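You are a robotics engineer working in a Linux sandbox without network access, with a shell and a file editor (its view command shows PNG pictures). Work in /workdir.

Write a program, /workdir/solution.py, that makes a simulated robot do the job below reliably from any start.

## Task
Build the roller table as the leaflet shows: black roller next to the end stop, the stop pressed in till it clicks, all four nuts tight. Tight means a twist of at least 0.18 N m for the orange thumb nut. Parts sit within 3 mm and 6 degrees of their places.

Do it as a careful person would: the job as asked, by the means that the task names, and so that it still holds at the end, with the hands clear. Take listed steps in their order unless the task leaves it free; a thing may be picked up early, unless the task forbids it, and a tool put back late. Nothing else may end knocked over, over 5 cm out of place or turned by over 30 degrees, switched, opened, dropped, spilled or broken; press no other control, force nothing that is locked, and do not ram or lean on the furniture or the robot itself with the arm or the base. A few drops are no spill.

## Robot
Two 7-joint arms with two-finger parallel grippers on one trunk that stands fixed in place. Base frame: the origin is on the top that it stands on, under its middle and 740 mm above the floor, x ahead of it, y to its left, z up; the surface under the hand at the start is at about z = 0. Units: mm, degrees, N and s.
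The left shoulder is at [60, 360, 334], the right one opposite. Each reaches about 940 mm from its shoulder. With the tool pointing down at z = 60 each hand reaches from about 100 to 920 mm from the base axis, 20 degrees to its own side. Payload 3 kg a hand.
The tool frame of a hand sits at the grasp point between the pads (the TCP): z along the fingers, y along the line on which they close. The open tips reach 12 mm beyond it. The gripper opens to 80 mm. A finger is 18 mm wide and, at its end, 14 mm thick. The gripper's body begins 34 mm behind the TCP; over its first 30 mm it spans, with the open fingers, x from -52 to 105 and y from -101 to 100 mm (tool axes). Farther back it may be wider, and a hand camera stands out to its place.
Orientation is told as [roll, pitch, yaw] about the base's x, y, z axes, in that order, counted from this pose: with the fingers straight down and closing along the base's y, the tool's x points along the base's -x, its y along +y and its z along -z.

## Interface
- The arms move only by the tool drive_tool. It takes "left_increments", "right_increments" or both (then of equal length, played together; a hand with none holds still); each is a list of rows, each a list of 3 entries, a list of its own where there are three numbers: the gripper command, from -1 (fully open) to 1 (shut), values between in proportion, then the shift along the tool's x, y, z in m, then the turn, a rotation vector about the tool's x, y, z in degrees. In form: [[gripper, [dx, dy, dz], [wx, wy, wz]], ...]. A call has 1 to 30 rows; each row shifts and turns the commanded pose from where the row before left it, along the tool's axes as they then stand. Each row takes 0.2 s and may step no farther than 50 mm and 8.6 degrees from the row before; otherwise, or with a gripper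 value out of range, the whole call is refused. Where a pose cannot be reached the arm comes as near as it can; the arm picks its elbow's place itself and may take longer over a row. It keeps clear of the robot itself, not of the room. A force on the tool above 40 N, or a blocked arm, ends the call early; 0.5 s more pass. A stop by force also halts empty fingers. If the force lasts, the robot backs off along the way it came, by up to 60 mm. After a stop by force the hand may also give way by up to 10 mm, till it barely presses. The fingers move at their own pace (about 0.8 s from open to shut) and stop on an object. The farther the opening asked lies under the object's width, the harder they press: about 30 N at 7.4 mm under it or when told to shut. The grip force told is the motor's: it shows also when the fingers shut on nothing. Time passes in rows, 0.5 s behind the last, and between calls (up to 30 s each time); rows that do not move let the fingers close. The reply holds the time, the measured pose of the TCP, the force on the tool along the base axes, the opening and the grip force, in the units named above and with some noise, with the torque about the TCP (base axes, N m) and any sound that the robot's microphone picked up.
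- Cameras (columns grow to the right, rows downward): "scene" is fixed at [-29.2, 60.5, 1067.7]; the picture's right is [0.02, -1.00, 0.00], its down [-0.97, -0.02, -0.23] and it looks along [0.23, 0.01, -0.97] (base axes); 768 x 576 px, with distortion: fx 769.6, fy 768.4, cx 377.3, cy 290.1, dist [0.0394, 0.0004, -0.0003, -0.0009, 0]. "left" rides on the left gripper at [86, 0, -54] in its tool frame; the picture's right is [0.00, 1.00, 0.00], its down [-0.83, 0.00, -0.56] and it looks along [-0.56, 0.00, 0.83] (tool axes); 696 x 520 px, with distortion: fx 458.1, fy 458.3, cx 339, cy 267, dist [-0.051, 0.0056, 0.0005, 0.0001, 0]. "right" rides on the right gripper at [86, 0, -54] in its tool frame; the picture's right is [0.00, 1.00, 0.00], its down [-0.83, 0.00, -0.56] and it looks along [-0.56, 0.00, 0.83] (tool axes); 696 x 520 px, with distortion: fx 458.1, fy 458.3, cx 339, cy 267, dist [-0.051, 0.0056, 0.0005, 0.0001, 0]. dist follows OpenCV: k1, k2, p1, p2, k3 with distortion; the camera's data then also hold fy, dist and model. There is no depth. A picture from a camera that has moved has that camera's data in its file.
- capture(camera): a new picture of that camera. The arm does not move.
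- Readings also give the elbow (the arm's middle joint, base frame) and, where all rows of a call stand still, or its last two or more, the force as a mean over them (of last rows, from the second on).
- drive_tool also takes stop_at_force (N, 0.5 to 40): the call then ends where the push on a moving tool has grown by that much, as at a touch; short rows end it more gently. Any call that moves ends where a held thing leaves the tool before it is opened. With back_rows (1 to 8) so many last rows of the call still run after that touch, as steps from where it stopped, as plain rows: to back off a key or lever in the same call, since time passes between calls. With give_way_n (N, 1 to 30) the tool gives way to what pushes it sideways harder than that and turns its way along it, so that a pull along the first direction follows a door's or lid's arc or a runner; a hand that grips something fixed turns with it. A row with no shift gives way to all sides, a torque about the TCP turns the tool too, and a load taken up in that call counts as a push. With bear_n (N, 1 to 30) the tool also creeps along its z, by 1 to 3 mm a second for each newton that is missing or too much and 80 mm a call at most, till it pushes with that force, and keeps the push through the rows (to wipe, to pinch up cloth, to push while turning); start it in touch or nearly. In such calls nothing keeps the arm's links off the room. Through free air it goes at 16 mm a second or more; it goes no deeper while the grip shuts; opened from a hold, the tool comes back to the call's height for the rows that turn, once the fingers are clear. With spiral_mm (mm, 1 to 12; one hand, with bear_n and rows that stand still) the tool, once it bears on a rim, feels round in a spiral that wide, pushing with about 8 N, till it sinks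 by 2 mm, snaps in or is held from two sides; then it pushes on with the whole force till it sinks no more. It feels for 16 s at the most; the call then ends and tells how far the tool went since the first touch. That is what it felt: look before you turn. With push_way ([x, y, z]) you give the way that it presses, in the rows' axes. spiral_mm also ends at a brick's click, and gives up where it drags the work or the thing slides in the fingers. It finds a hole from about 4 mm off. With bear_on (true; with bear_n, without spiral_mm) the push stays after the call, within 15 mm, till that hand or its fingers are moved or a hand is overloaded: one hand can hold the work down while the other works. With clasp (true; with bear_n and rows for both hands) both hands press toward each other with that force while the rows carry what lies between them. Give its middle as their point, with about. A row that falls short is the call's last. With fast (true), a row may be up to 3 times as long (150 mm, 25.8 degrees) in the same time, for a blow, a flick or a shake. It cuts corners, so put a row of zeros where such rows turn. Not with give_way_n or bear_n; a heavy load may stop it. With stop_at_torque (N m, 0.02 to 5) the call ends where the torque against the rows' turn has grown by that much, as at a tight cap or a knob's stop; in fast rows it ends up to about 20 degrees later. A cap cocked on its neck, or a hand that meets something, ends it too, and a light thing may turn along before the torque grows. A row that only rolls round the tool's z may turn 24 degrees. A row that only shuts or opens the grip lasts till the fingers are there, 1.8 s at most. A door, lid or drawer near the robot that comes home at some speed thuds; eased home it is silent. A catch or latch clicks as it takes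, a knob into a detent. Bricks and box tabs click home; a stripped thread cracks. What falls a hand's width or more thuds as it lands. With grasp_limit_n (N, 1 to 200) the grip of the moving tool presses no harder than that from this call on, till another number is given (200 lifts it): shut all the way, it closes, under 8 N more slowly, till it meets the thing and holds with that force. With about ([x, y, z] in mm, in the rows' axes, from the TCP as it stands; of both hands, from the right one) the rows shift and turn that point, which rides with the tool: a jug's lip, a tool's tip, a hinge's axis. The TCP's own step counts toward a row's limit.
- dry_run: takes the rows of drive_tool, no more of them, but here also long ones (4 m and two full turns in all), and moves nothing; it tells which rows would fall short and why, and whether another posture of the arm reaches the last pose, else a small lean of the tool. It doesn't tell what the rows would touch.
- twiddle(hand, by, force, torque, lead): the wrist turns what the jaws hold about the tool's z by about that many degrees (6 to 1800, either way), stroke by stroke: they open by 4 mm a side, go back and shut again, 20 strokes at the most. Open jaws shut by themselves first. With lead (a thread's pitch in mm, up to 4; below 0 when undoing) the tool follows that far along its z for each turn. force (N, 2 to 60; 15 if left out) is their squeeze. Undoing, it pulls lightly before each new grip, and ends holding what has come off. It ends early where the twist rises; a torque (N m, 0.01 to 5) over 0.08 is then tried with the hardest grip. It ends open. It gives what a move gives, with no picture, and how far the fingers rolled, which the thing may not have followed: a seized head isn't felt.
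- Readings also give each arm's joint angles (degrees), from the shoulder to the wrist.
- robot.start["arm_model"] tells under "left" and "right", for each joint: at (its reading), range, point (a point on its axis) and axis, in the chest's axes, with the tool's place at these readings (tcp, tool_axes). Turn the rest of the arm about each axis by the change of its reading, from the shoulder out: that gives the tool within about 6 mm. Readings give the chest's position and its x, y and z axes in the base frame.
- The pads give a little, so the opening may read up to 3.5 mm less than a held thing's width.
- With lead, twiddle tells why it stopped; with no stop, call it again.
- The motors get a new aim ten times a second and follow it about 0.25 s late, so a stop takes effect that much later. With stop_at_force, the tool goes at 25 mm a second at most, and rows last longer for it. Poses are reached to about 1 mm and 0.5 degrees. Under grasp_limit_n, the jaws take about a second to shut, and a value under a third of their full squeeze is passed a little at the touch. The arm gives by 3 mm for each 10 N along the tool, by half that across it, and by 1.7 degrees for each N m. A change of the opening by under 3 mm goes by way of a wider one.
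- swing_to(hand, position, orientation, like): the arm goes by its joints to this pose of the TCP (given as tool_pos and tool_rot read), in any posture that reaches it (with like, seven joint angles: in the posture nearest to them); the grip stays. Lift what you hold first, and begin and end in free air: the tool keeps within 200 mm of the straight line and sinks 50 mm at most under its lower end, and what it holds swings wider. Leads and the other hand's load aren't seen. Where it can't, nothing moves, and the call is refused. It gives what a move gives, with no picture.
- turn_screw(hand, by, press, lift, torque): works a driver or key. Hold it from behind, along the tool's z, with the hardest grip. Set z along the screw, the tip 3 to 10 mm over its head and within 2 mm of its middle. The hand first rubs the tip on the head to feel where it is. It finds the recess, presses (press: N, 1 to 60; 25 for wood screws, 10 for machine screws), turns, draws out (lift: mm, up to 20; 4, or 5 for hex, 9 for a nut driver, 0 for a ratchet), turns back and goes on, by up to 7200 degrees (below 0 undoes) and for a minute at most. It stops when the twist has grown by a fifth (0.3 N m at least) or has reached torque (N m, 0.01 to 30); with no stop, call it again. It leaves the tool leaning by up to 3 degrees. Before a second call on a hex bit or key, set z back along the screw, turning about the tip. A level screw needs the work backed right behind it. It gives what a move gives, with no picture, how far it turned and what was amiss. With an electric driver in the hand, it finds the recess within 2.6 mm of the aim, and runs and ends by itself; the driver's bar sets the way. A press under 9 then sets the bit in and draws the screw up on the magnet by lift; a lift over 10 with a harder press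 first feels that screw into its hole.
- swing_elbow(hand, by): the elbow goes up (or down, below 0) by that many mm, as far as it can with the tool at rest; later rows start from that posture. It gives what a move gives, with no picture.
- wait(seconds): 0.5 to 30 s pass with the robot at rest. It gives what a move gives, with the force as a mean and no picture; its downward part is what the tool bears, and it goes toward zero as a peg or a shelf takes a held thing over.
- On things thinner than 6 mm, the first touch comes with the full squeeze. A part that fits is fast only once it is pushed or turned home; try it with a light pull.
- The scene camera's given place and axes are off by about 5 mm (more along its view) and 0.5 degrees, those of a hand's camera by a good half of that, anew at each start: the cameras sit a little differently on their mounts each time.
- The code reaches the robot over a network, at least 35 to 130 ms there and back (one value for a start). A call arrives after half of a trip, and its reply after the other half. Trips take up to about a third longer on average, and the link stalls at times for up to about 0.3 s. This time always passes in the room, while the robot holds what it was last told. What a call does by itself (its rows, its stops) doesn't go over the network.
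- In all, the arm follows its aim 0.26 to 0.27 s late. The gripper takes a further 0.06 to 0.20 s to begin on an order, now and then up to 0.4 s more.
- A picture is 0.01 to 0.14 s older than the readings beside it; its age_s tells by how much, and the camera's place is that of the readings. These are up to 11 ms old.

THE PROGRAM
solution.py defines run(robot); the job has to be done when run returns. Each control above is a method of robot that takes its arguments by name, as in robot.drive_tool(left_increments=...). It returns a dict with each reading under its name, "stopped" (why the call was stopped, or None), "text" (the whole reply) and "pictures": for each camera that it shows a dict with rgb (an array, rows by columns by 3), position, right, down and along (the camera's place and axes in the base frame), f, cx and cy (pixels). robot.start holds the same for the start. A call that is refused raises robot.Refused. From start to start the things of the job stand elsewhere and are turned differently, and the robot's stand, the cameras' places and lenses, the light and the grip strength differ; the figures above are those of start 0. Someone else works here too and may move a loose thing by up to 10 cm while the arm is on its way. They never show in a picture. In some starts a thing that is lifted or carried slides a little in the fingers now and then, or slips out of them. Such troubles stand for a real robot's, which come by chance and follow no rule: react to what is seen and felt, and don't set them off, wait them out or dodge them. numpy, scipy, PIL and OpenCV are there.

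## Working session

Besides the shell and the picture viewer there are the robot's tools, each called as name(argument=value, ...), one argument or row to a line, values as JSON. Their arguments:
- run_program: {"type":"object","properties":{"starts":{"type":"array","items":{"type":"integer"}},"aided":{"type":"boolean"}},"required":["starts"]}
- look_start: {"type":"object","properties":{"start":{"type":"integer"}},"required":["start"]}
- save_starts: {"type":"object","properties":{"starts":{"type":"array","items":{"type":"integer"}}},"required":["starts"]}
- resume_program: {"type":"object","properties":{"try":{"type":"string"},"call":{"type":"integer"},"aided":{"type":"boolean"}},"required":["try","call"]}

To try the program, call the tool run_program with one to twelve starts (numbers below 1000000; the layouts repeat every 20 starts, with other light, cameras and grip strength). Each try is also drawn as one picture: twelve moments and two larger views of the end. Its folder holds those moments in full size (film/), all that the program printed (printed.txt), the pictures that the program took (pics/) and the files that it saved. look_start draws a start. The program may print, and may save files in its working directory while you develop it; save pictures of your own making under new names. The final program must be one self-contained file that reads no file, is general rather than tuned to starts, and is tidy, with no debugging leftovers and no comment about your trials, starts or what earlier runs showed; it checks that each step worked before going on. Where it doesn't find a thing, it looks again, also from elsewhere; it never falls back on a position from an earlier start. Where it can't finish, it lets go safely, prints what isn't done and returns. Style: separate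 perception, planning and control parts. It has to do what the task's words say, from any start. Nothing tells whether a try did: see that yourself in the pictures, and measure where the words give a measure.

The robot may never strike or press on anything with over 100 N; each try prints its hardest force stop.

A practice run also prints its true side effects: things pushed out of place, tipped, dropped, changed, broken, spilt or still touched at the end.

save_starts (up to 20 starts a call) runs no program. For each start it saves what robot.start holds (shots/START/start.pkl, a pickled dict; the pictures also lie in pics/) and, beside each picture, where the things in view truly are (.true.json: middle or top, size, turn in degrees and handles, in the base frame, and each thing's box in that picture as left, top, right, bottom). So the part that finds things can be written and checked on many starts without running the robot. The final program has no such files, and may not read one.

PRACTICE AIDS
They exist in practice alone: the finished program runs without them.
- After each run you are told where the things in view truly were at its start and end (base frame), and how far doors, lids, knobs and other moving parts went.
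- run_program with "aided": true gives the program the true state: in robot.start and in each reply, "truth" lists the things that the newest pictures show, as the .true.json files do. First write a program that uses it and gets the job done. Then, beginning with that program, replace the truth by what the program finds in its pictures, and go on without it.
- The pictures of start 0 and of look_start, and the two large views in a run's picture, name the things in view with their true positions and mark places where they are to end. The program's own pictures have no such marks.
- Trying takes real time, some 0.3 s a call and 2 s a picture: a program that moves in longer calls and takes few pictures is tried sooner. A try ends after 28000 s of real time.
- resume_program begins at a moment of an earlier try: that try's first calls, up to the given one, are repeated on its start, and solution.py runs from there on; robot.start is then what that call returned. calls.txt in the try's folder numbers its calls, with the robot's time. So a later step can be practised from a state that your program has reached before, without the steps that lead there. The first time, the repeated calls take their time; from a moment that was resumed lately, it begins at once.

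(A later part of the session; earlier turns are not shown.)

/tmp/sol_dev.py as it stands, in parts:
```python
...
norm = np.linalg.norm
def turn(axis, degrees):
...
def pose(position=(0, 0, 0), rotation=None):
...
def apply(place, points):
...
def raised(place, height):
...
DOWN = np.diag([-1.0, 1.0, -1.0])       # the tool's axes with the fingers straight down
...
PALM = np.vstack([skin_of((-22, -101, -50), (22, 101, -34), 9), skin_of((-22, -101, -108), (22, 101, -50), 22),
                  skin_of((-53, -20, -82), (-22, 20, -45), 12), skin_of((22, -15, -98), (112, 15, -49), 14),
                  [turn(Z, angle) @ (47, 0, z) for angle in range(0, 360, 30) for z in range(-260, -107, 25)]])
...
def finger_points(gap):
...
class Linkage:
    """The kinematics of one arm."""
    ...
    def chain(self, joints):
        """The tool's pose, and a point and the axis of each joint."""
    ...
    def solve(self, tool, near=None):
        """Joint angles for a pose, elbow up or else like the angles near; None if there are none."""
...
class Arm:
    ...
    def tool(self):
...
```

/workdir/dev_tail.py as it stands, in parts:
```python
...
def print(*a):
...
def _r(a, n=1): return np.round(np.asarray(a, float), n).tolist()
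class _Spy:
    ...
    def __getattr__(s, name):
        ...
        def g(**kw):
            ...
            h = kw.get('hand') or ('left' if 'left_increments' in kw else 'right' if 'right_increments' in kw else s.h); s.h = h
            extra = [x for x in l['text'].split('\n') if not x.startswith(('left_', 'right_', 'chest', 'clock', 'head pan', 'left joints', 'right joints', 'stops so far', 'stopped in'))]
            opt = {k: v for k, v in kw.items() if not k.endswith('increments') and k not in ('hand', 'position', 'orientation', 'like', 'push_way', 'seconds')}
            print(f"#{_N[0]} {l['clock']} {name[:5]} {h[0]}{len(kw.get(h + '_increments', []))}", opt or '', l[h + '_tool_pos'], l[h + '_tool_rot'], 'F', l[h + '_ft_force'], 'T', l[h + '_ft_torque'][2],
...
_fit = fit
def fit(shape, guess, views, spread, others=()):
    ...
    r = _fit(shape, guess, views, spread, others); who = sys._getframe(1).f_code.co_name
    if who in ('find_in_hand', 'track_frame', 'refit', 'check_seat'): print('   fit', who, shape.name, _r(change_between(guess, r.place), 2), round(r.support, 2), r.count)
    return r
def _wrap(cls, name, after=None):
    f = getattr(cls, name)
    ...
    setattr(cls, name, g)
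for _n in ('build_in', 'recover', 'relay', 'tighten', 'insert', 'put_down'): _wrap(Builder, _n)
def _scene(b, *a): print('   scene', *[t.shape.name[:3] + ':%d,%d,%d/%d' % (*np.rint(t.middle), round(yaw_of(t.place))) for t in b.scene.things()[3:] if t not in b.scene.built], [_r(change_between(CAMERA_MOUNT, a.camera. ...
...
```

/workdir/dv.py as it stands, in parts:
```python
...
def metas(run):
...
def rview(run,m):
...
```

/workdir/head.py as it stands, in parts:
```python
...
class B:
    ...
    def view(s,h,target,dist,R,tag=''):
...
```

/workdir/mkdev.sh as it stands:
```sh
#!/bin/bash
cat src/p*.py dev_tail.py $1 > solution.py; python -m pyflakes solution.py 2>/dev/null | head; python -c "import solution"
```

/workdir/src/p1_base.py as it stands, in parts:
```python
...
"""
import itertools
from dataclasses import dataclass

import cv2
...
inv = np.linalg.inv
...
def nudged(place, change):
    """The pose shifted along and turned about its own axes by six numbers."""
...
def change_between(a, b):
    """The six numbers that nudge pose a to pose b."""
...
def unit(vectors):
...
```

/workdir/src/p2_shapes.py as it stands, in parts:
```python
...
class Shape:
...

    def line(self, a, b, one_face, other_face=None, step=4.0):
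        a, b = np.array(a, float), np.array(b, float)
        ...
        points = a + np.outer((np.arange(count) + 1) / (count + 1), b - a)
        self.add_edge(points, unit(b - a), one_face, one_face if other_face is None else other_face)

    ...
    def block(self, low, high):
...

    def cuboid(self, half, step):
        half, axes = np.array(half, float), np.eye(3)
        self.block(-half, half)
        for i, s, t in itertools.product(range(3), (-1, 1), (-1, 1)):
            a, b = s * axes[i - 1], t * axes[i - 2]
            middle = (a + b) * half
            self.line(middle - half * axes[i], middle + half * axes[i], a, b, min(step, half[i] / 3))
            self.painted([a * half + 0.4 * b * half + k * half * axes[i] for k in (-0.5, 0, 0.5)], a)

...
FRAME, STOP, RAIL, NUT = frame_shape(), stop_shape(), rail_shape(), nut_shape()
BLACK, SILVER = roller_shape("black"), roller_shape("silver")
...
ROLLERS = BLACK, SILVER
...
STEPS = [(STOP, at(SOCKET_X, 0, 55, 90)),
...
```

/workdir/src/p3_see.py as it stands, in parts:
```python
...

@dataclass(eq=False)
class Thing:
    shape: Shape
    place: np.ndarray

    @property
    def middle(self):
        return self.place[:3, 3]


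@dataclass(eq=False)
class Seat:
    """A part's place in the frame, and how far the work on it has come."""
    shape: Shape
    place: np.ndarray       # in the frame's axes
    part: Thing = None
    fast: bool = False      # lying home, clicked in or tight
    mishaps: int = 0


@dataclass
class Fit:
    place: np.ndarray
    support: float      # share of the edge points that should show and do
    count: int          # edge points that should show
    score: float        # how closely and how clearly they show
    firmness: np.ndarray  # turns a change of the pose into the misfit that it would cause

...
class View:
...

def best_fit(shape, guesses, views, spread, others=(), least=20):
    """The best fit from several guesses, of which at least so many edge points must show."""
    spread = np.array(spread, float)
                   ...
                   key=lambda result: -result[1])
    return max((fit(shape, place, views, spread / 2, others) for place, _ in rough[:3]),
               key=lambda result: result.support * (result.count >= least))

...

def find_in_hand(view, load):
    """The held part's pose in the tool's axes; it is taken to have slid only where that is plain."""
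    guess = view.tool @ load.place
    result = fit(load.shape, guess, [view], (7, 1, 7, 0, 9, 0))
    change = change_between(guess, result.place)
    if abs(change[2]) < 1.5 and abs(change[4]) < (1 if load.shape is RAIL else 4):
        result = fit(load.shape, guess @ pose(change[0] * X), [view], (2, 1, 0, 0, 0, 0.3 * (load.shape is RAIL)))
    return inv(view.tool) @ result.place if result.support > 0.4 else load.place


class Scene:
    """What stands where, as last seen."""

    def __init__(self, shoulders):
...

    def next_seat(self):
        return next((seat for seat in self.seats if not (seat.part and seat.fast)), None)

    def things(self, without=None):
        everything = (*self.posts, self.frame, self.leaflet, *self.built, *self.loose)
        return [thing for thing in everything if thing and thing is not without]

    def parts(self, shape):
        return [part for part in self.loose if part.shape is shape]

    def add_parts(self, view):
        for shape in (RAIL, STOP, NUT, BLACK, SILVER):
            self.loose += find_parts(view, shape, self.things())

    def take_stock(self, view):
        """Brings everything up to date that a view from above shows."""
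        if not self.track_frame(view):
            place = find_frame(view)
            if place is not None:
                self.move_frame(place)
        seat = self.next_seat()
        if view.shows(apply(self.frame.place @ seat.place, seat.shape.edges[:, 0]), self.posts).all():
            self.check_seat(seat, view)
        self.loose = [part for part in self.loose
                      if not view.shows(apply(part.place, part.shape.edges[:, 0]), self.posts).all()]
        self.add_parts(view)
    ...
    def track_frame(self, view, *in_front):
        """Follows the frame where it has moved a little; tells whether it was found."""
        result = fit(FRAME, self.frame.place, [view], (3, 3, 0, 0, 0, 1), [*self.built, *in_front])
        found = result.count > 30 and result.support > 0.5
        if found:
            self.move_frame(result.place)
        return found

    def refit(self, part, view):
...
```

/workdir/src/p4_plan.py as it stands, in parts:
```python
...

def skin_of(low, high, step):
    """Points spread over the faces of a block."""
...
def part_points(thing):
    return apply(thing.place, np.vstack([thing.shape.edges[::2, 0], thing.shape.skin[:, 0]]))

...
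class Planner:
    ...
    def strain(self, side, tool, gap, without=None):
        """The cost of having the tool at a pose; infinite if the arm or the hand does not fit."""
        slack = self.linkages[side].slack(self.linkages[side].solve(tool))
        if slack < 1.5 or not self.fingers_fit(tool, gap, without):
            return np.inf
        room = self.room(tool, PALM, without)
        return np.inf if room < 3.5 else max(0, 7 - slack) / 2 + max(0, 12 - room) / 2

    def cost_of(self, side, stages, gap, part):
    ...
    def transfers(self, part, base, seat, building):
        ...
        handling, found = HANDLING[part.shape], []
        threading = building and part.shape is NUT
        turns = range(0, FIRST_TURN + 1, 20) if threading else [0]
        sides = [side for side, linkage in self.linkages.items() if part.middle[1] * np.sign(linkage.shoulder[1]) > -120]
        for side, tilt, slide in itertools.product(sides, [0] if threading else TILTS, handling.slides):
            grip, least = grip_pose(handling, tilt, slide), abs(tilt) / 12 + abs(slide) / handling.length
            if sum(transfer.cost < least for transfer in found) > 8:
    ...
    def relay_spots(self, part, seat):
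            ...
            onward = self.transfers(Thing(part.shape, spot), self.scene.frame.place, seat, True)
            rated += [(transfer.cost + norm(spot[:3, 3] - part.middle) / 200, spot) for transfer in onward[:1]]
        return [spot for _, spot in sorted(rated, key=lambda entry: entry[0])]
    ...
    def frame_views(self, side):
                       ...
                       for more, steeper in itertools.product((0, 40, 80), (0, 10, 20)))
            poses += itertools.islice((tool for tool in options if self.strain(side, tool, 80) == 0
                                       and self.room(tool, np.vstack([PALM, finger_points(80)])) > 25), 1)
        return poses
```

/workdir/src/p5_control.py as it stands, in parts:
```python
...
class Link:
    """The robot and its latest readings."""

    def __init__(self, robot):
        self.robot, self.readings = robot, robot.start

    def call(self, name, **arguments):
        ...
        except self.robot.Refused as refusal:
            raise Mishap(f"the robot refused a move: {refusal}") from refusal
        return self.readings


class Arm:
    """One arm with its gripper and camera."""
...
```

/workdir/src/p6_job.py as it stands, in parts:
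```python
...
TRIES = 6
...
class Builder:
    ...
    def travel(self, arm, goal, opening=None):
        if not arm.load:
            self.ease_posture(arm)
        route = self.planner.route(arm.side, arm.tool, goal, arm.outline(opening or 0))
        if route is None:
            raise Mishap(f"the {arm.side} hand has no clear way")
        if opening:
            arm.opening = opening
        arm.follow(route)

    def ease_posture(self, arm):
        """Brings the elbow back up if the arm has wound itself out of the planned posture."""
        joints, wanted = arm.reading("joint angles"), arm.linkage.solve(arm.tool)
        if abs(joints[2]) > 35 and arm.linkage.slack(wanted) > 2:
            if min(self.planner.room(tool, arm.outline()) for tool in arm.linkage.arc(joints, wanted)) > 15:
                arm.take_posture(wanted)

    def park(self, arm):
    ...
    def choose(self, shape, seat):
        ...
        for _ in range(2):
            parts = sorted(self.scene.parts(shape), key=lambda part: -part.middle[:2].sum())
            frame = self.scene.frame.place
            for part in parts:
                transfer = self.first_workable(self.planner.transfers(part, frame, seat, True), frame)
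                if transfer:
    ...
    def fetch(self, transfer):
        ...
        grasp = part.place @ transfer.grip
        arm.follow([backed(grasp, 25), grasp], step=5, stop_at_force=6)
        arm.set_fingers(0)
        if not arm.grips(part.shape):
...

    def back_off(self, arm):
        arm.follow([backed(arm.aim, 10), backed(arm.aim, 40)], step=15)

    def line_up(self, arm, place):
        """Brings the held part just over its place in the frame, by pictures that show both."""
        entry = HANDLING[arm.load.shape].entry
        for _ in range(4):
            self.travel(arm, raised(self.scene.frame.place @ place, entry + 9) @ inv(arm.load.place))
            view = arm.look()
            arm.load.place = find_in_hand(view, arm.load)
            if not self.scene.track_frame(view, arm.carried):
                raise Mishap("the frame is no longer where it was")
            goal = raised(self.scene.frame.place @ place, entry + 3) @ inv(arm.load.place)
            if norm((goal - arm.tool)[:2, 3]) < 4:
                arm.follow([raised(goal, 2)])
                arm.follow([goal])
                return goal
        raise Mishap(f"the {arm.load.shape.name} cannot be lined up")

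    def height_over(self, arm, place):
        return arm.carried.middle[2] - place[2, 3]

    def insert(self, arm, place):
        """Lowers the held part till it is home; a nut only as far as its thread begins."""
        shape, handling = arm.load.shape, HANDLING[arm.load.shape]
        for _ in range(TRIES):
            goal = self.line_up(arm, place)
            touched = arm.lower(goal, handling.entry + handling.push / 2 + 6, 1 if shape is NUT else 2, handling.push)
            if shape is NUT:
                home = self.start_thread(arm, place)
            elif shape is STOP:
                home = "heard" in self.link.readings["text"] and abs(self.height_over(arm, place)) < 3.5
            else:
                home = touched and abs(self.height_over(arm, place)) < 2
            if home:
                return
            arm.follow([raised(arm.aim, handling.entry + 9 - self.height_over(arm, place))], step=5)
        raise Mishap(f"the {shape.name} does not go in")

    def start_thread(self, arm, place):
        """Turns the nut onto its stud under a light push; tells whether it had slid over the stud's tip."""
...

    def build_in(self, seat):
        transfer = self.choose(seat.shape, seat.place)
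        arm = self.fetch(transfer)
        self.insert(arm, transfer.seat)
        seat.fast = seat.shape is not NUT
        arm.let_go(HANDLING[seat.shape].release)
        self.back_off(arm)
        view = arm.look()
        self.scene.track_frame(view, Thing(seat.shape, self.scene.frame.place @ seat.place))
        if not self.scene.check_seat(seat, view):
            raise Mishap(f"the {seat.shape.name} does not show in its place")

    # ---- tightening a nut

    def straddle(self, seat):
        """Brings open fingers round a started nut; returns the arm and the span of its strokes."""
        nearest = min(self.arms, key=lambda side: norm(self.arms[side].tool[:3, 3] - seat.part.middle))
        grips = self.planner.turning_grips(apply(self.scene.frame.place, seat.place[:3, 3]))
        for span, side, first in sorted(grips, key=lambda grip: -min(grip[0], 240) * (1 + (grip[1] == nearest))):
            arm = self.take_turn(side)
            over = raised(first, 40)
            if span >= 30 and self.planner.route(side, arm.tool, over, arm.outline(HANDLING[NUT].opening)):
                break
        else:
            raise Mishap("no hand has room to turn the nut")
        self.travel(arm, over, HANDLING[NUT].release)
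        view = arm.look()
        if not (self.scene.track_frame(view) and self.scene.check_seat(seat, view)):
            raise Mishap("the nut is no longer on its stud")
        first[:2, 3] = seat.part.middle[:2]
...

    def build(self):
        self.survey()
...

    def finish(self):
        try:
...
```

```bash
cd /workdir && cat > /tmp/a.py <<'E'
from dv import *
s=pickle.load(open('/workdir/shots/5/start.pkl','rb')); L=Linkage(s,'right')
def sv(q):
    now,p,a=L.chain(q); J=np.vstack([np.cross(a,now[:3,3]-p).T/300,a.T]); return np.linalg.svd(J)[1][-1], np.linalg.svd(np.delete(J,2,1))[1][-1]
for pos in ((339,-178,22),(339,-178,75),(339,-178,130),(330,-96,22),(330,-256,22),(330,-256,75),(260,50,75),(350,200,75),(230,-136,30)):
  for pitch,yaw in ((0,0),(0,90),(10,0),(-10,0),(20,90),(-20,90)):
    q=L.solve(pose(pos,turn(Z,yaw)@turn(Y,pitch)@DOWN))
    if q is not None and (pitch==0 and yaw==0 or pos[2]==22 and pos[0]==339): print(pos,pitch,yaw,q.round(),np.round(sv(q),3))
E
python /tmp/a.py; grep -h "^#" runs/014_start*/log.txt | grep -o " [lr][0-9]* .*q \[[-0-9., ]*\]" | python -c "
import sys,re
for l in sys.stdin:
    q=eval(l[l.rindex('['):]); 
    if abs(q[0])>33: print(l.split()[0],re.findall(r'\[[^\]]*\]',l)[:2],q)
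" | awk 'NR%4==0' | cut -c1-110 | head -30
```

```text
(339, -178, 22) 0 0 [ 33.  16.   0. 165.   0.  -1.  33.] [0.17 0.01]
(339, -178, 22) 0 90 [ 33.  16.   0. 165.   0.  -1. -57.] [0.17 0.01]
(339, -178, 22) 10 0 [ 35.  16.   0. 159.  24.  15.  12.] [0.22 0.16]
(339, -178, 22) -10 0 [ 44.  20.   0. 167.  27. -16.  18.] [0.17 0.12]
(339, -178, 22) 20 90 [ 34.  17.   0. 155. -41.  26. -16.] [0.29 0.26]
(339, -178, 22) -20 90 [  38.   17.    0.  155.  105.   16. -156.] [0.19 0.19]
(339, -178, 75) 0 0 [ 33.   3.   0. 167.  -0.  10.  33.] [0.14 0.13]
(339, -178, 130) 0 0 [ 33. -11.   0. 168.  -0.  23.  33.] [0.3  0.27]
(330, -96, 22) 0 0 [ 44.  19.   0. 157.  -0.   4.  44.] [0.21 0.05]
(330, -256, 22) 0 0 [ 21.  14.   0. 172.   0.  -6.  21.] [0.17 0.08]
(330, -256, 75) 0 0 [ 21.  -2.   0. 175.  -0.   7.  21.] [0.1 0.1]
(260, 50, 75) 0 0 [ 64.  15.   0. 145.  -0.  19.  64.] [0.28 0.24]
(350, 200, 75) 0 0 [ 63.  35.   0. 109.  -0.  36.  63.] [0.44 0.41]
(230, -136, 30) 0 0 [ 53.  12.   0. 173.   0.  -5.  53.] [0.14 0.07]
r30 ['[514.6, -358.1, 330.9]', '[9.2, 28.2, 54.6]'] [96.0, 114.0, -19.0]
r19 ['[328.9, -135.1, 73.0]', '[0.2, 0.1, 89.7]'] [35.0, 164.0, -37.0]
r13 ['[261.1, 51.5, 73.2]', '[12.4, -10.0, -175.8]'] [35.0, 133.0, -109.0]
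r4 ['[263.6, 51.0, 73.0]', '[12.2, -9.8, -175.7]'] [35.0, 133.0, -110.0]
r12 ['[263.5, 51.4, 68.4]', '[12.1, -9.7, -175.5]'] [34.0, 133.0, -109.0]
r2 ['[263.7, 52.1, 68.7]', '[12.0, -9.8, -175.7]'] [35.0, 133.0, -109.0]
r2 ['[265.9, 52.8, 69.9]', '[12.1, -14.5, -176.6]'] [36.0, 131.0, -113.0]
r4 ['[266.3, 51.4, 74.1]', '[12.3, -14.8, -176.5]'] [37.0, 131.0, -114.0]
r2 ['[263.5, 50.5, 71.9]', '[12.2, -14.3, -176.1]'] [37.0, 132.0, -113.0]
r12 ['[262.9, 50.9, 50.8]', '[12.6, -19.2, -177.4]'] [36.0, 129.0, -115.0]
r2 ['[219.6, 247.1, 66.9]', '[12.1, 3.8, -173.5]'] [39.0, 97.0, -84.0]
r5 ['[218.3, 254.6, 89.3]', '[12.1, 3.9, -173.5]'] [48.0, 95.0, -82.0]
r19 ['[331.4, -138.1, 72.2]', '[-0.1, 0.0, 89.8]'] [35.0, 164.0, -36.0]
r2 ['[239.4, 254.1, 65.8]', '[8.3, 17.3, -173.8]'] [41.0, 100.0, -70.0]
r15 ['[221.7, 130.1, 94.2]', '[-0.2, -0.2, 87.3]'] [37.0, 133.0, 5.0]
r4 ['[242.2, -134.9, 70.2]', '[-0.3, -6.7, -177.7]'] [38.0, 171.0, -152.0]
r2 ['[239.6, 247.0, 66.5]', '[16.0, 0.2, -176.3]'] [41.0, 91.0, -86.0]
r5 ['[238.3, 258.5, 86.4]', '[16.0, 0.2, -176.3]'] [46.0, 88.0, -85.0]
r5 ['[342.4, -176.5, 60.2]', '[0.2, 0.0, 92.6]'] [40.0, 164.0, -32.0]
```

```bash
cd /workdir && cp -r src src_014 && python - <<'E'
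def sub(path,*pairs):
    s=open(path).read()
    for a,b in pairs:
        assert s.count(a)==1,(path,a,s.count(a))
        s=s.replace(a,b)
    open(path,'w').write(s)
sub('src/p1_base.py',("import itertools\n","import itertools\nimport re\n"))
sub('src/p2_shapes.py',
('''    def line(self, a, b, one_face, other_face=None, step=4.0):''','''    def line(self, a, b, one_face, other_face=None, step=4.0, soft=False):'''),
('''one_face, one_face if other_face is None else other_face)''','''one_face, one_face if other_face is None else other_face, soft)'''),
('''    def cuboid(self, half, step):
        half, axes = np.array(half, float), np.eye(3)
        self.block(-half, half)
''','''    def cuboid(self, half, step, bevel=0.5):
        half, axes = np.array(half, float), np.eye(3)
        self.block(bevel - half, half - bevel)
'''),
('''            middle = (a + b) * half
            self.line(middle - half * axes[i], middle + half * axes[i], a, b, min(step, half[i] / 3))
''','''            for face, middle in ((a, (a + b) * half - bevel * b), (b, (a + b) * half - bevel * a)):
                self.line(middle - half * axes[i], middle + half * axes[i], face, unit(a + b),
                          min(step, half[i] / 3), soft=True)
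'''))
s=open('src/p3_see.py').read()
a=s.index('def find_in_hand'); b=s.index('class Scene')
s=s[:a]+'''def find_in_hand(view, load):
    """The held part's pose in the tool's axes; it is taken to have slid only where that is plain."""
    shape, guess = load.shape, view.tool @ load.place
    pitch = 0.7 if shape is RAIL else 2.2
    kept = fit(shape, guess, [view], (1.5, 0.5, 0, 0, 0, 0.3))
    starts = [nudged(guess, (x, 0, z, 0, 2 * pitch * k, 0)) for x in (-3, 0, 3) for z in (2, 0, -2, -4, -6)
              for k in (-2, -1, 0, 1, 2)]
    slid = best_fit(shape, starts, [view], (1.6, 0.6, 1.2, 0, pitch, 0.3), tries=10)
    best = slid if slid.score > kept.score + 0.06 else kept
    return inv(view.tool) @ best.place if best.support > 0.4 else load.place


'''+s[b:]
open('src/p3_see.py','w').write(s)
sub('src/p3_see.py',
('spread, others=(), least=20):\n    """The best fit','spread, others=(), least=20, tries=3):\n    """The best fit'),
('for place, _ in rough[:3]),\n               key=lambda result: result.support * (result.count >= least))','for place, _ in rough[:tries]),\n               key=lambda result: result.score * (result.count >= least))'),
('''        result = fit(FRAME, self.frame.place, [view], (3, 3, 0, 0, 0, 1), [*self.built, *in_front])
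        found = result.count > 30 and result.support > 0.5
        if found:
            self.move_frame(result.place)
        return found
''','''        for spread in ((2.5, 2.5, 0, 0, 0, 0.8), (8, 8, 0, 0, 0, 3)):
            result = fit(FRAME, self.frame.place, [view], spread, [*self.built, *in_front])
            if result.count > 30 and result.support > 0.55:
                self.move_frame(result.place)
                return True
        return False
'''))
E
cat > /tmp/c5.py <<'E'
from dv import *
import time,sol_dev as S
def firsts(run):
    M=metas(run); return [(a,m) for a,m in zip(M,M[1:]) if m['load'] and not a['load']]
R=[]; _f=S.fit; _b=S.best_fit
def f(*a,**k): r=_f(*a,**k); R.append(r); return r
def b(*a,**k): r=_b(*a,**k); R.append(r); return r
S.fit=f; S.best_fit=b
for run in sys.argv[1:]:
    for a,m in firsts(run)[:10]:
        v=rview(run,m); sh=v.load.shape
        if sh in ROLLERS and run<'015': v.load.place=v.load.place@pose((0,0,.8))
        R.clear(); t=time.time(); p=find_in_hand(v,v.load); g=v.tool@v.load.place
        print(run[-1],m['n'],sh.name[:3],round(R[0].score,2),change_between(g,R[0].place)[[0,1]],'|',round(R[-1].score,2),change_between(g,R[-1].place)[[0,1,2,4]],'*'*(R[-1].score>R[0].score+.06),round(time.time()-t,1))
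E
python /tmp/c5.py 014_start{0,1,2,5}
```

```text
Traceback (most recent call last):
  File "/tmp/c5.py", line 14, in <module>
    print(run[-1],m['n'],sh.name[:3],round(R[0].score,2),change_between(g,R[0].place)[[0,1]],'|',round(R[-1].score,2),change_between(g,R[-1].place)[[0,1,2,4]],'*'*(R[-1].score>R[0].score+.06),round(time.time()-t,1))
                                                                                                                                                               ~~~^^~~~~~~~~~~~~~~~~~~~~~~~~~~~
TypeError: can't multiply sequence by non-int of type 'numpy.bool'
```

```bash
cd /workdir && sed -i "s/'\*'\*(R\[-1\].score>R\[0\].score+.06)/'*'*int(R[-1].score>R[0].score+.06)/" /tmp/c5.py && python /tmp/c5.py 014_start{0,1,2,5}
```

```text
0 36 end 0.75 [0.23 0.32] | 0.84 [ 0.54  0.35 -3.42 -0.36] * 0.2
0 56 bla 0.68 [-1.01  0.33] | 0.7 [-0.94  0.31 -0.18  0.12]  0.4
0 98 sil 0.75 [-0.32  0.06] | 0.82 [-0.45  0.07  0.05  0.81] * 0.4
0 112 sil 0.73 [-0.71  0.11] | 0.82 [-0.8   0.04  0.04  0.85] * 0.4
0 126 sil 0.71 [0.18 0.37] | 0.77 [0.24 0.4  0.23 1.15]  0.4
0 146 sil 0.65 [-0.02  0.07] | 0.8 [-0.09  0.13  0.08  1.22] * 0.3
0 162 sil 0.72 [-0.84  0.3 ] | 0.85 [-1.12  0.34  0.3   0.21] * 0.4
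0 184 rai 0.7 [0.02 0.13] | 0.78 [ 0.14  0.18  0.54 -0.17] * 0.3
0 211 rai 0.54 [0.01 0.48] | 0.79 [ 3.    0.49  0.48 -0.04] * 0.2
0 227 rai 0.72 [0.   0.26] | 0.78 [0.   0.27 0.18 0.1 ] * 0.2
1 36 end 0.86 [0.49 0.14] | 0.88 [0.46 0.12 0.65 0.34]  0.2
1 56 bla 0.65 [-1.19  0.17] | 0.67 [-1.35  0.17 -0.01  0.21]  0.4
1 106 bla 0.29 [-1.64  0.64] | 0.66 [-0.85  0.16 -1.74  0.45] * 0.4
1 132 sil 0.7 [-1.12  0.02] | 0.84 [-1.32  0.01  0.28  0.63] * 0.4
1 152 sil 0.76 [-0.3   0.14] | 0.85 [-0.43  0.16  0.13  0.55] * 0.4
1 166 sil 0.68 [0.41 0.14] | 0.85 [0.18 0.09 0.7  0.5 ] * 0.3
1 180 sil 0.54 [-1.11  0.07] | 0.7 [-1.17  0.05  0.48  0.65] * 0.4
1 196 sil 0.65 [-0.14  0.14] | 0.83 [-0.39  0.2   0.57  0.5 ] * 0.4
1 212 rai 0.69 [-0.25  0.11] | 0.68 [-0.05  0.11 -0.22  0.15]  0.4
1 228 rai 0.61 [0.  0.4] | 0.84 [-3.    0.4   0.47 -0.02] * 0.2
2 36 end 0.84 [ 0.11 -0.01] | 0.84 [0.13 0.02 0.16 0.21]  0.2
2 50 bla 0.7 [-0.6  -0.02] | 0.72 [-0.73 -0.03  0.04  0.13]  0.4
2 96 sil 0.67 [-0.45  0.02] | 0.85 [-0.11 -0.04 -1.16  0.26] * 0.4
2 119 sil 0.69 [0.54 0.17] | 0.84 [ 0.32 -0.03  0.4   0.75] * 0.3
2 139 sil 0.51 [-0.5   0.55] | 0.56 [-0.38  0.64  0.89 -1.16]  0.4
2 155 sil 0.64 [ 0.33 -0.13] | 0.85 [ 0.39 -0.08  0.57  0.17] * 0.4
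2 178 sil 0.37 [-1.06  0.41] | 0.76 [-0.13 -0.01 -2.39 -3.9 ] * 0.5
2 195 rai 0.77 [ 0.19 -0.03] | 0.82 [ 0.32 -0.01  0.62 -0.09]  0.2
2 211 rai 0.7 [0.   0.29] | 0.79 [-0.    0.27  0.28  0.06] * 0.2
2 227 rai 0.73 [0.   0.18] | 0.73 [-3.    0.19  0.07  0.12]  0.2
5 36 end 0.87 [ 0.36 -0.06] | 0.87 [ 0.31 -0.07  0.19 -0.04]  0.2
5 62 bla 0.61 [-1.08 -0.02] | 0.67 [-1.41 -0.01  0.19  0.18] * 0.4
5 128 bla 0.2 [-1.09 -0.15] | 0.69 [-1.08 -0.03 -3.84  2.16] * 0.4
5 150 sil 0.6 [0.87 0.04] | 0.81 [0.15 0.01 2.16 0.64] * 0.3
5 164 sil 0.58 [0.49 0.03] | 0.8 [-0.06  0.06  1.51  0.52] * 0.4
5 214 sil 0.79 [-0.07  0.08] | 0.81 [-0.12  0.09 -0.23  0.79]  0.4
5 228 sil 0.74 [0.53 0.02] | 0.82 [ 0.64 -0.01 -0.76  0.64] * 0.4
5 254 sil 0.63 [0.24 0.11] | 0.75 [0.21 0.1  0.45 0.23] * 0.4
5 276 sil 0.76 [-1.42 -0.15] | 0.78 [-1.34 -0.19 -0.2   0.  ]  0.5
5 292 rai 0.77 [0.32 0.15] | 0.79 [ 0.36  0.16  0.45 -0.15]  0.2
```

```bash
cd /workdir && python - <<'E'
s=open('src/p3_see.py').read()
a=s.index('def find_in_hand'); b=s.index('class Scene')
s=s[:a]+'''def find_in_hand(view, load):
    """The held part's pose in the tool's axes; the farther it seems to have slid, the plainer that must be."""
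    shape, guess = load.shape, view.tool @ load.place
    pitch = 0.6 if shape is RAIL else 2.2
    spread = np.array((1.6, 0.6, 1.2, 0, pitch, 0.3))
    starts = [nudged(guess, (x, 0, z, 0, 2 * pitch * k, 0))
              for x in (0, -3, 3) for z in (0, 2, -2, -4, -6) for k in (0, -1, 1, -2, 2)]
    rough = sorted((coarse_fit(shape, start, [view], spread) for start in starts), key=lambda result: -result[1])
    fits = [fit(shape, place, [view], spread / 2) for place, _ in rough[:10]]
    fits += [fit(shape, guess, [view], spread), fit(shape, guess, [view], spread * (1, 1, 0, 0, 0, 1))]
    best = max(fits, key=lambda f: f.score - 0.03 * norm(change_between(guess, f.place) * (0.5, 0, 1, 0, 1 / pitch, 0)))
    return inv(view.tool) @ best.place if best.support > 0.4 else load.place


'''+s[b:]
s=s.replace('spread, others=(), least=20, tries=3):','spread, others=(), least=20):').replace('rough[:tries]','rough[:3]')
open('src/p3_see.py','w').write(s)
E
cat > /tmp/a.py <<'E'
from dv import *
import re
for run in ('014_start0','014_start1','014_start2','014_start3','014_start5'):
    L=open(f'runs/{run}/log.txt').read().split('\n'); M=metas(run)
    for k,m in enumerate(M):
        if m['load'] and m['load'][0].startswith('black'):
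            v=rview(run,m); nxt=[l for l in L if re.match(r'#(\d+) .*stop_at_force',l) and 0<int(l[1:].split()[0])-m['n']<5]
            if not nxt: continue
            if not M[k-1]['load']: v.load.place=v.load.place@pose((0,0,.8))
            p=find_in_hand(v,v.load); fr=fit(FRAME,v.frame.place,[v],(2,2,0,0,0,1),[Thing(BLACK,v.tool@p)]).place
            pos,rot=[eval(x) for x in re.findall(r'\[[^\]]*\]',nxt[0])[:2]]; T=pose(pos,Rotation.from_euler('xyz',rot,degrees=True).as_matrix()@DOWN)
            r=inv(fr)@T@p; e=[apply(r,(s*43,0,0)) for s in (-1,1)]
            print(run[-1],m['n'],(r[:3,3]-(100,0,41.3)).round(1),'ends z',np.round([a[2]-41.3 for a in e],1),'x',np.round([a[0]-100 for a in e],1),'stop clr',round(clearance(apply(T,np.vstack([PALM,finger_points(24)])),[Thing(STOP,fr@STEPS[0][1])]),1))
E
python /tmp/a.py
```

```text
0 56 [-0.4  1.6 19.5] ends z [19.9 19.1] x [-0.4 -0.4] stop clr 10.6
0 62 [ 0.2  0.9 14.8] ends z [15.1 14.6] x [0.3 0.1] stop clr 9.9
0 70 [-0.2  3.3 19.2] ends z [20.  18.3] x [ 0.1 -0.5] stop clr 10.2
0 76 [-1.6  2.2 18.4] ends z [19.6 17.2] x [-1.3 -2. ] stop clr 11.5
0 82 [ 0.  -1.1  0.2] ends z [0.3 0.1] x [ 0.3 -0.3] stop clr 5.8
1 56 [-0.7  1.3 12.9] ends z [13.1 12.8] x [-0.2 -1.1] stop clr 10.3
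1 62 [-0.2  1.7 12.4] ends z [12.6 12.2] x [-0.2 -0.2] stop clr 9.8
1 68 [-0.3  1.6 12.2] ends z [12.6 11.9] x [-0.2 -0.3] stop clr 9.7
1 74 [ 0.1  1.5 12.3] ends z [12.8 11.8] x [0.1 0.1] stop clr 9.8
1 80 [-0.2  1.4 12.3] ends z [12.8 11.8] x [-0.2 -0.2] stop clr 10.0
1 86 [-0.5  1.8 18.4] ends z [19.1 17.7] x [-0.3 -0.7] stop clr 10.7
1 92 [187.2 -48.1 -19.8] ends z [-20.6 -19. ] x [186.5 187.9] stop clr 37.5
1 106 [-0.1 -0.3 -0.1] ends z [ 0.2 -0.3] x [-0.3 -0. ] stop clr 7.4
2 50 [-0.5  1.2 11.7] ends z [11.8 11.7] x [-0.5 -0.5] stop clr 9.4
2 56 [-0.2  2.2 18.5] ends z [19.5 17.5] x [-0.6  0.2] stop clr 10.0
2 62 [-0.5  3.1 17.7] ends z [18.7 16.8] x [-1. -0.] stop clr 10.4
2 68 [-0.3  4.3 18.1] ends z [19.8 16.5] x [-0.2 -0.4] stop clr 10.0
2 74 [ 0.1  1.9 16.9] ends z [19.4 14.5] x [0.  0.1] stop clr 9.9
2 80 [ 0.1 -0.1  1.1] ends z [-0.4  2.6] x [ 0.7 -0.6] stop clr 5.4
3 57 [-0.2  1.3 12.8] ends z [12.8 12.8] x [-0.3 -0. ] stop clr 9.6
3 63 [-0.2  1.4  0.1] ends z [ 0.5 -0.3] x [-0.3 -0.1] stop clr 6.7
5 62 [-0.3  2.3 19.3] ends z [19.7 18.9] x [-0.5 -0.1] stop clr 9.9
5 68 [ 0.2  1.  14.3] ends z [14.1 14.5] x [0.  0.3] stop clr 8.8
5 74 [ 0.3  4.2 16.7] ends z [18.9 14.5] x [0.4 0.1] stop clr 9.2
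5 80 [ 0.1  3.7 16.9] ends z [20.5 13.3] x [-0.5  0.8] stop clr 9.6
5 86 [ 0.3  5.5 18.3] ends z [20.4 16.2] x [0.1 0.5] stop clr 9.3
5 92 [ 1.1  8.2 15.2] ends z [22.5  7.9] x [-0.4  2.7] stop clr 8.3
5 102 [182.1 -40.8 -19.1] ends z [-16.9 -21.2] x [183.1 181.1] stop clr 34.2
5 128 [ 1.  -1.1 13.5] ends z [13.2 13.9] x [0.9 1.1] stop clr 9.3
5 134 [-0.1  1.1 -0.2] ends z [ 0.  -0.3] x [ 0.2 -0.3] stop clr 6.4
```

```bash
cd /workdir && cat > sub.py <<'E'
def sub(path,*pairs):
    s=open(path).read()
    for a,b in pairs:
        assert s.count(a)==1,(path,a,s.count(a))
        s=s.replace(a,b)
    open(path,'w').write(s)
def between(path,a,b,new):
    s=open(path).read(); i=s.index(a); j=s.index(b,i) if b else len(s)
    open(path,'w').write(s[:i]+new+s[j:])
E
python - <<'E'
from sub import *
between('src/p4_plan.py','@dataclass\nclass Handling','def skin_of','''@dataclass
class Handling:
    """How one kind of part is held and put in."""
    tips: float         # height of the lowest fingertip in the part's axes
    touch: float        # the pads bear on the part up to this far over the tips
    opening: float      # of the fingers on their way to the part
    release: float      # opening that lets it go
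    entry: float        # height over its seat at which the part can first meet the frame
    push: float         # force that ends its way down
    caught: float       # from this height over its seat it cannot miss it any more
    slides: tuple = (0,)        # places along the part where it may be held
    off_middle: float = 0.0     # what each mm of that costs
    headings: tuple = (0, 180)  # turns that leave the part looking the same
    leans: tuple = (0,)         # turns about its length with which it may go in, the best first


ROLLING = Handling(-4.5, 9, 42, 27.3, 21, 2.5, 6, (0, -10, -17, -22), 1 / 12, leans=(16, 12, 8, 4, 0))
HANDLING = {
    STOP: Handling(5, 20, 36, 22, 14, 29, 5),
    BLACK: ROLLING,
    SILVER: ROLLING,
    RAIL: Handling(-3.5, 9.5, 40, 28, 21, 5, 6, (4, 40, 76), 1 / 50),
    NUT: Handling(-7.5, 12.5, 42, 33, 9, 3, THREAD + 1.6, headings=tuple(range(0, 360, 15))),
}


''')
sub('src/p4_plan.py',
('thing.shape.edges[::2, 0]','thing.shape.edges[::3, 0]'),
('abs(slide) / handling.length','abs(slide) * handling.off_middle'),
('''        slack = self.linkages[side].slack(self.linkages[side].solve(tool))
        if slack < 1.5 or not self.fingers_fit(tool, gap, without):
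            return np.inf
        room = self.room(tool, PALM, without)
        return np.inf if room < 3.5 else max(0, 7 - slack) / 2 + max(0, 12 - room) / 2
''','''        joints = self.linkages[side].solve(tool)
        slack = self.linkages[side].slack(joints)
        if slack < 1.5 or not self.fingers_fit(tool, gap, without):
            return np.inf
        room, straight_wrist = self.room(tool, PALM, without), max(0, 1 - abs(joints[5]) / 10)
        return np.inf if room < 3.5 else max(0, 7 - slack) / 2 + max(0, 12 - room) / 2 + straight_wrist
'''),
('''            grip, least = grip_pose(handling, tilt, slide), abs(tilt) / 12 + abs(slide) * handling.off_middle
''','''            grip = grip_pose(handling, tilt, slide)
            least = way + abs(tilt) / 12 + abs(slide) * handling.off_middle
'''),
('''        threading = building and part.shape is NUT
''','''        threading, way = building and part.shape is NUT, norm((base @ seat)[:2, 3] - part.middle[:2]) / 100
'''),
('''            rated += [(transfer.cost + norm(spot[:3, 3] - part.middle) / 200, spot)''','''            rated += [(transfer.cost + norm(spot[:3, 3] - part.middle) / 100, spot)'''),
('if self.strain(side, tool, 80) == 0\n','if self.strain(side, tool, 80) < 1\n'),
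)
sub('src/p5_control.py',
('''    """The robot and its latest readings."""''','''    """The robot, its latest readings and all that it has heard."""'''),
('self.robot, self.readings = robot, robot.start\n','self.robot, self.readings, self.sounds = robot, robot.start, []\n'),
('''from refusal
        return self.readings
''','''from refusal
        for line in re.findall("heard:.*", self.readings["text"]):
            self.sounds += re.findall("snap|pop", line)
        return self.readings
'''))
sub('src/p3_see.py',('''    mishaps: int = 0
''','''    mishaps: int = 0
    hand: tuple = None      # the side, and the tool's pose in the frame's axes, that put the part in
'''))
sub('src/p6_job.py',
('''        if not arm.load:
            self.ease_posture(arm)
        route = self.planner.route(arm.side, arm.tool, goal, arm.outline(opening or 0))
        if route is None:
            raise Mishap(f"the {arm.side} hand has no clear way")
        if opening:
            arm.opening = opening
        arm.follow(route)
''','''        self.ease_posture(arm)
        route = self.planner.route(arm.side, arm.tool, goal, arm.outline(opening or 0))
        if route is None and arm.tool[2, 3] < HIGH - 60:
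            arm.drive(arm.rows_through([raised(arm.aim, 60)], 10))
            route = self.planner.route(arm.side, arm.tool, goal, arm.outline(opening or 0))
        if route is None:
            raise Mishap(f"the {arm.side} hand has no clear way")
        if opening:
            arm.opening = opening
        arm.follow(route)
        if self.ease_posture(arm):
            arm.follow([goal])
'''),
('''planned posture."""
        joints, wanted = arm.reading("joint angles"), arm.linkage.solve(arm.tool)
        if abs(joints[2]) > 35 and arm.linkage.slack(wanted) > 2:
            if min(self.planner.room(tool, arm.outline()) for tool in arm.linkage.arc(joints, wanted)) > 15:
                arm.take_posture(wanted)
''','''planned posture; tells whether it did."""
        joints, wanted = arm.reading("joint angles"), arm.linkage.solve(arm.tool)
        eased = (abs(joints[2]) > 32 and arm.linkage.slack(wanted) > 2
                 and min(self.planner.room(tool, arm.outline()) for tool in arm.linkage.arc(joints, wanted)) > 15)
        if eased:
            arm.take_posture(wanted)
        return eased
'''),
('''            parts = sorted(self.scene.parts(shape), key=lambda part: -part.middle[:2].sum())
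            frame = self.scene.frame.place
''','''            frame = self.scene.frame.place
            parts = sorted(self.scene.parts(shape), key=lambda part: norm(part.middle - (frame @ seat)[:3, 3]))
'''),
('''        arm.follow([backed(grasp, 25), grasp], step=5, stop_at_force=6)
''','''        arm.follow([backed(grasp, 25), *between(backed(grasp, 12), grasp, 3)], step=5, stop_at_force=6)
'''),
('''    def back_off(self, arm):
        arm.follow([backed(arm.aim, 10), backed(arm.aim, 40)], step=15)
''','''    def back_off(self, arm):
        """Draws the open fingers out: up along their pads, then backward."""
        across = arm.aim[:3, 1]
        above = pose(14 * unit(Z - across[2] * across)) @ arm.aim
        arm.follow([above, backed(above, 28)], step=7)
'''),
('''        for _ in range(4):
            self.travel(arm, raised(self.scene.frame.place @ place, entry + 9) @ inv(arm.load.place))
''','''        aside = pose(-25 * np.sign(place[1, 3]) * Y * (arm.load.shape is RAIL))
        for _ in range(4):
            lookout = raised(self.scene.frame.place @ aside @ place, entry + 9) @ inv(arm.load.place)
            self.travel(arm, lookout)
'''),
('''            if norm((goal - arm.tool)[:2, 3]) < 4:
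                arm.follow([raised(goal, 2)])
''','''            if norm((goal - lookout)[:2, 3] + (self.scene.frame.place @ aside)[:2, 3] - self.scene.frame.middle[:2]) < 4:
                arm.follow([raised(goal, 6), raised(goal, 2)], step=15)
'''),
)
between('src/p6_job.py','    def insert','    def start_thread','''    def insert(self, arm, place):
        """Lowers the held part till it is home; a nut only as far as its thread begins."""
        shape, handling = arm.load.shape, HANDLING[arm.load.shape]
        for miss in (0, 0, 0.9, -0.9, 1.8, -1.8):
            goal = self.line_up(arm, place @ pose(miss * X))
            touched = arm.lower(goal, handling.entry + handling.push / 2 + 9, 2 if shape is STOP else 1.2, handling.push)
            if shape is NUT:
                home = self.start_thread(arm, place)
            else:
                home = touched and self.height_over(arm, place) < handling.caught
            if home:
                return
            arm.follow([raised(arm.aim, handling.entry + 9 - self.height_over(arm, place))], step=5)
        raise Mishap(f"the {shape.name} does not go in")

''')
between('src/p6_job.py','    def build_in','    # ---- tightening a nut','''    def build_in(self, seat):
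        transfer = self.choose(seat.shape, seat.place)
        arm = self.fetch(transfer)
        self.insert(arm, transfer.seat)
        seat.fast, seat.hand = seat.shape is not NUT, (arm.side, transfer.seat @ transfer.grip)
        arm.let_go(HANDLING[seat.shape].release)
        self.back_off(arm)
        view = arm.look()
        self.scene.track_frame(view, Thing(seat.shape, self.scene.frame.place @ seat.place))
        if not self.scene.check_seat(seat, view):
            raise Mishap(f"the {seat.shape.name} does not show in its place")

    def press_in(self, seat):
        """Pushes the end stop down with shut fingers till it clicks."""
        side, tool = seat.hand
        arm, clicked_before = self.take_turn(side), "snap" in self.link.sounds
        self.travel(arm, raised(self.scene.frame.place @ tool, 50), 1)
        if not (self.scene.track_frame(view := arm.look()) and self.scene.check_seat(seat, view)):
            raise Mishap("the end stop is no longer in its socket")
        start = raised(self.scene.frame.place @ tool, 28)
        arm.follow([start], step=8)
        arm.lower(start, 26, 1.5, 32)
        arm.follow([raised(arm.aim, 30)], step=8)
        if clicked_before:
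            self.link.sounds.append("snap")
        if self.link.sounds[-1:] != ["snap"]:
            raise Mishap("the end stop does not click")

''')
between('src/p6_job.py','    def build(self)','    def finish','''    def next_seat(self):
        self.scene.seats[0].fast = self.link.sounds[-1:] == ["snap"]
        return self.scene.next_seat()

    def build(self):
        self.survey()
        troubled = len(self.scene.loose) < len(STEPS)
        while seat := self.next_seat():
            try:
                if troubled:
                    troubled = False
                    self.recover()
                elif seat.part and seat.shape is NUT:
                    self.tighten(seat)
                elif seat.part and seat.shape is STOP:
                    self.press_in(seat)
                else:
                    self.build_in(seat)
            except Mishap as mishap:
                print(f"{seat.shape.name}: {mishap}")
                troubled, seat.mishaps = True, seat.mishaps + 1
                if seat.mishaps >= TRIES:
                    raise

''')
sub('dev_tail.py',("""'stops so far', 'stopped in'))]
""","""'stops so far', 'stopped in')) or 'heard' in x]
            if 'heard' in l['text']: extra += [k for k in l if not k.startswith(('left_', 'right_', 'chest', 'clock', 'stopped', 'text', 'pictures', 'truth'))]
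"""),("'insert', 'put_down')","'insert', 'put_down', 'press_in')"),
("""    if who in ('find_in_hand', 'track_frame', 'refit', 'check_seat'): print('   fit', who, shape.name, _r(change_between(guess, r.place), 2), round(r.support, 2), r.count)
    return r
""","""    if who in ('track_frame', 'refit', 'check_seat'): print('   fit', who, shape.name, _r(change_between(guess, r.place), 2), round(r.support, 2), r.count)
    return r
_fih = find_in_hand
def find_in_hand(view, load):
    p = _fih(view, load); r = _fit(load.shape, view.tool @ p, [view], (.1, .1, .1, 0, .1, 0))
    print('   fit find_in_hand', load.shape.name, _r(change_between(load.place, p), 2), round(r.score, 2), r.count); return p
"""))
E
./mkdev.sh; cat tplan.py
```

```text
"""offline: plan the whole job on the true layouts with a robot that does as told"""
from dv import *
import json,time,sol_dev
NM={'silver roller':SILVER,'black brake roller':BLACK,'purple guide rail':RAIL,'orange thumb nut':NUT,'pink end stop':STOP}
def layout(s,b):
    T={}
    for f in glob.glob(f'shots/{s}/pics/*.true.json'):
        for t in json.load(open(f))['things']: T[(t['name'],tuple(t['centre']))]=t
    sc=b.scene
    for t in T.values():
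        c=t['centre']; n=t['name']
        if n=='roller table frame': sc.frame=Thing(FRAME,at(c[0],c[1],0,t['yaw'])@pose(-13.5*X))
        elif n=='leaflet': lf=t
        elif n in NM:
            sh=NM[n]; sc.loose.append(Thing(sh,at(c[0],c[1],8+sh.rest,t['yaw']+(0 if sh in(RAIL,NUT) else 90))))
    sc.leaflet=Thing(LEAFLET,at(*lf['centre'][:2],0,lf['yaw'])@pose(-96.5*Y))
    R=sorted(sc.parts(SILVER),key=lambda p:p.middle[1])
    while len(sc.parts(SILVER))<5:
        p=Thing(SILVER,pose(R[-1].middle-R[-2].middle)@R[-1].place); sc.loose.append(p); R.append(p)
    if len(sc.parts(NUT))<4: sc.loose.append(Thing(NUT,at(205,-286,18)))
    return lf
if __name__=='__main__':
  for s in map(int,sys.argv[1:]):
    class R: start=pickle.load(open(f'shots/{s}/start.pkl','rb'))
    b=Builder(R); lf=layout(s,b); sc=b.scene; pl=b.planner; out=[]; t0=time.time()
    cur={h:lookout(*PARKS[h]) for h in PARKS}
    def workable(trs,base):
        for k,tr in enumerate(trs[:12]):
            part,side=tr.part,tr.side; h=HANDLING[part.shape]; grasp,home=part.place@spin(Z,tr.heading)@tr.grip,base@tr.seat@tr.grip
            room=[max(g[0] for g in pl.turning_grips((base@tr.seat)[:3,3]))] if part.shape is NUT and tr.seat[2,3]>50 else None
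            load=np.vstack([PALM,finger_points(part.shape.width),apply(inv(grasp),part_points(part))])
            there=pl.route(side,cur[side],backed(grasp,STANDOFF),np.vstack([PALM,finger_points(h.opening)]))
            back=pl.route(side,raised(grasp,LIFT),raised(home,h.entry+9),load,part)
            if there and back:
                cur[side]=backed(home,40)
                g=Rotation.from_matrix(tr.grip[:3,:3]@DOWN).as_euler('xyz',degrees=True); sl=tr.grip[0,3]-grip_pose(h,g[1],0)[0,3]
                out.append(f"{part.shape.name[:3]}{side[0].upper()} {tr.cost:.1f} t{g[1]:.0f}"+(f" x{sl:.0f}" if abs(sl)>1 else '')+(f" l{np.degrees(np.arccos(min(1,tr.seat[2,2]))):.0f}" if part.shape.width==25 else '')+(f" {sum(room)}" if room else '')+(f" #{k}" if k else ''))
                return tr
    for S in sc.seats:
        shape,seat=S.shape,S.place
        tr=None
        for rnd in range(2):
            parts=sorted(sc.parts(shape),key=lambda p:-p.middle[:2].sum())
            for part in parts:
                tr=workable(pl.transfers(part,sc.frame.place,seat,True),sc.frame.place)
                if tr: break
            if tr: break
            r=None
            for part in parts:
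                for spot in pl.relay_spots(part,seat):
                    r=workable(pl.transfers(part,np.eye(4),spot,False),np.eye(4))
                    if r: part.place=r.seat; out[-1]='~'+out[-1]; break
                if r: break
        if not tr: out.append('FAIL '+shape.name); S.part=Thing(shape,sc.frame.place@seat); continue
        sc.take_away(tr.part); S.part=Thing(shape,sc.frame.place@seat)
    print(s,round(time.time()-t0),'|'.join(out),flush=True)
```

```bash
cd /workdir && python - <<'E'
from sub import *
between('src/p6_job.py','    def line_up','    def height_over','''    def line_up(self, arm, place):
        """Brings the held part just over its place in the frame, by pictures that show both."""
        entry = HANDLING[arm.load.shape].entry
        beside = pose(-25 * np.sign(place[1, 3]) * Y) @ place if arm.load.shape is RAIL else place

        def over(spot, height):
            return raised(self.scene.frame.place @ spot, entry + height) @ inv(arm.load.place)

        for _ in range(4):
            self.travel(arm, over(beside, 9))
            view = arm.look()
            arm.load.place = find_in_hand(view, arm.load)
            if not self.scene.track_frame(view, arm.carried):
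                raise Mishap("the frame is no longer where it was")
            if norm((over(beside, 9) - arm.tool)[:2, 3]) < 4:
                arm.follow([over(place, 7), over(place, 5)], step=13)
                arm.follow([over(place, 3)])
                return over(place, 3)
        raise Mishap(f"the {arm.load.shape.name} cannot be lined up")

''')
sub('tplan.py',("key=lambda p:-p.middle[:2].sum())","key=lambda p:norm(p.middle-(sc.frame.place@seat)[:3,3]))"))
E
./mkdev.sh; (python tplan.py 0 2 4 6 & python tplan.py 1 3 5 7; wait) 2>&1 | sort -n
```

```text
0 40 endR 4.4 t30|blaR 5.8 t-10 l12|silL 1.9 t0 l16|silL 11.1 t25 l0|silL 10.5 t25 x17 l0|silL 8.3 t20 l16|silL 5.1 t20 l16|raiL 4.8 t20 x-4|raiR 4.2 t10 x-4|~nutR 3.2 t25|nutR 2.9 t0 300|~nutR 4.5 t35|nutR 4.5 t0 300|~nutR 4.1 t30|nutR 3.0 t0 306|~nutR 7.3 t35|nutR 4.6 t0 306
1 43 endR 4.5 t30|blaR 5.8 t-10 l12|silL 3.4 t0 x10 l12|silL 9.9 t15 x22 l0|silL 8.7 t20 l0|silL 6.7 t20 l16|silL 5.5 t25 l16|raiL 4.1 t-10 x-4|raiR 4.3 t10 x-4|~nutR 3.3 t25|nutR 2.9 t0 306|~nutR 4.5 t35|nutR 4.5 t0 306|~nutR 4.1 t30|nutR 3.1 t0 300|~nutR 7.3 t35|nutR 4.7 t0 306
2 42 endR 4.5 t30|blaR 5.8 t-10 l12|silR 5.3 t15 x10 l8|silL 12.1 t25 x17 l0|silL 11.5 t25 x17 l0|silL 10.4 t30 l4|silL 8.7 t30 x17 l16|raiL 6.4 t20 x-4|raiR 4.4 t10 x-4|~nutR 3.3 t25|nutR 3.1 t0 306|~nutR 4.5 t35|nutR 4.7 t0 300|~nutR 7.3 t35|nutR 3.2 t0 300|~nutR 4.1 t30|nutR 4.8 t0 294
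3 41 endR 4.5 t30|blaR 5.8 t-10 l12|silR 5.4 t15 x10 l8|silL 11.7 t20 x22 l0|silL 11.2 t25 x17 l0|silL 10.1 t30 l8|silL 7.9 t30 x17 l16|raiL 6.3 t20 x-4|raiR 4.4 t10 x-4|~nutR 3.3 t25|nutR 3.1 t0 306|~nutR 4.5 t35|nutR 4.7 t0 300|~nutR 7.3 t35|nutR 3.3 t0 300|~nutR 4.1 t30|nutR 4.8 t0 294
4 42 endR 3.9 t25|blaR 4.9 t-10 l12|silL 13.3 t30 x17 l8|silL 12.0 t25 x17 l0|silL 11.0 t25 x17 l0|silL 7.7 t20 l16|silL 5.9 t25 l16|raiL 4.8 t15 x-4|raiR 4.3 t10 x-4|~nutR 3.2 t20|nutR 2.8 t0 306|~nutR 4.8 t30|nutR 4.4 t0 306|~nutR 7.4 t35|nutR 3.2 t0 300|~nutR 4.1 t30|nutR 4.6 t0 300
5 49 endR 4.0 t25|blaR 5.1 t-10 l12|silL 5.2 t0 x17 l12|silL 11.6 t20 x22 l0|silL 9.5 t20 l0|silL 8.3 t20 l16|silL 7.4 t30 x17 l16|raiL 4.5 t15 x-4|raiR 4.3 t10 x-4|~nutR 2.9 t20|nutR 2.9 t0 306|~nutR 4.5 t35|nutR 4.4 t0 300|~nutR 6.1 t35|nutR 3.1 t0 306|~nutR 4.0 t25|nutR 4.6 t0 300
6 44 endR 4.6 t30|blaR 6.0 t10 l12|silL 1.9 t0 l16|silL 8.8 t20 l0|silL 8.8 t20 l0|silL 6.3 t15 l16|silL 4.4 t15 l16|raiL 10.5 t15 x-76 #1|raiR 4.4 t10 x-4|~nutR 3.3 t25|nutR 3.0 t0 300|~nutR 4.5 t35|nutR 6.9 t0 102|~nutR 4.1 t30|nutR 3.2 t0 306|~nutR 7.3 t35|nutR 4.7 t0 300
7 42 endR 4.5 t30|blaR 5.8 t10 l12|silL 9.9 t25 x17 l8|silL 12.3 t25 x17 l0|silL 12.1 t30 x17 l0|silL 10.0 t25 l16|silL 5.6 t25 l16|raiL 5.3 t25 x-4|raiR 4.5 t10 x-4|~nutR 3.3 t25|nutR 3.0 t0 306|~nutR 4.5 t35|nutR 4.5 t0 306|~nutR 7.3 t35|nutR 3.4 t0 300|~nutR 4.1 t30|nutR 4.8 t0 300
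```

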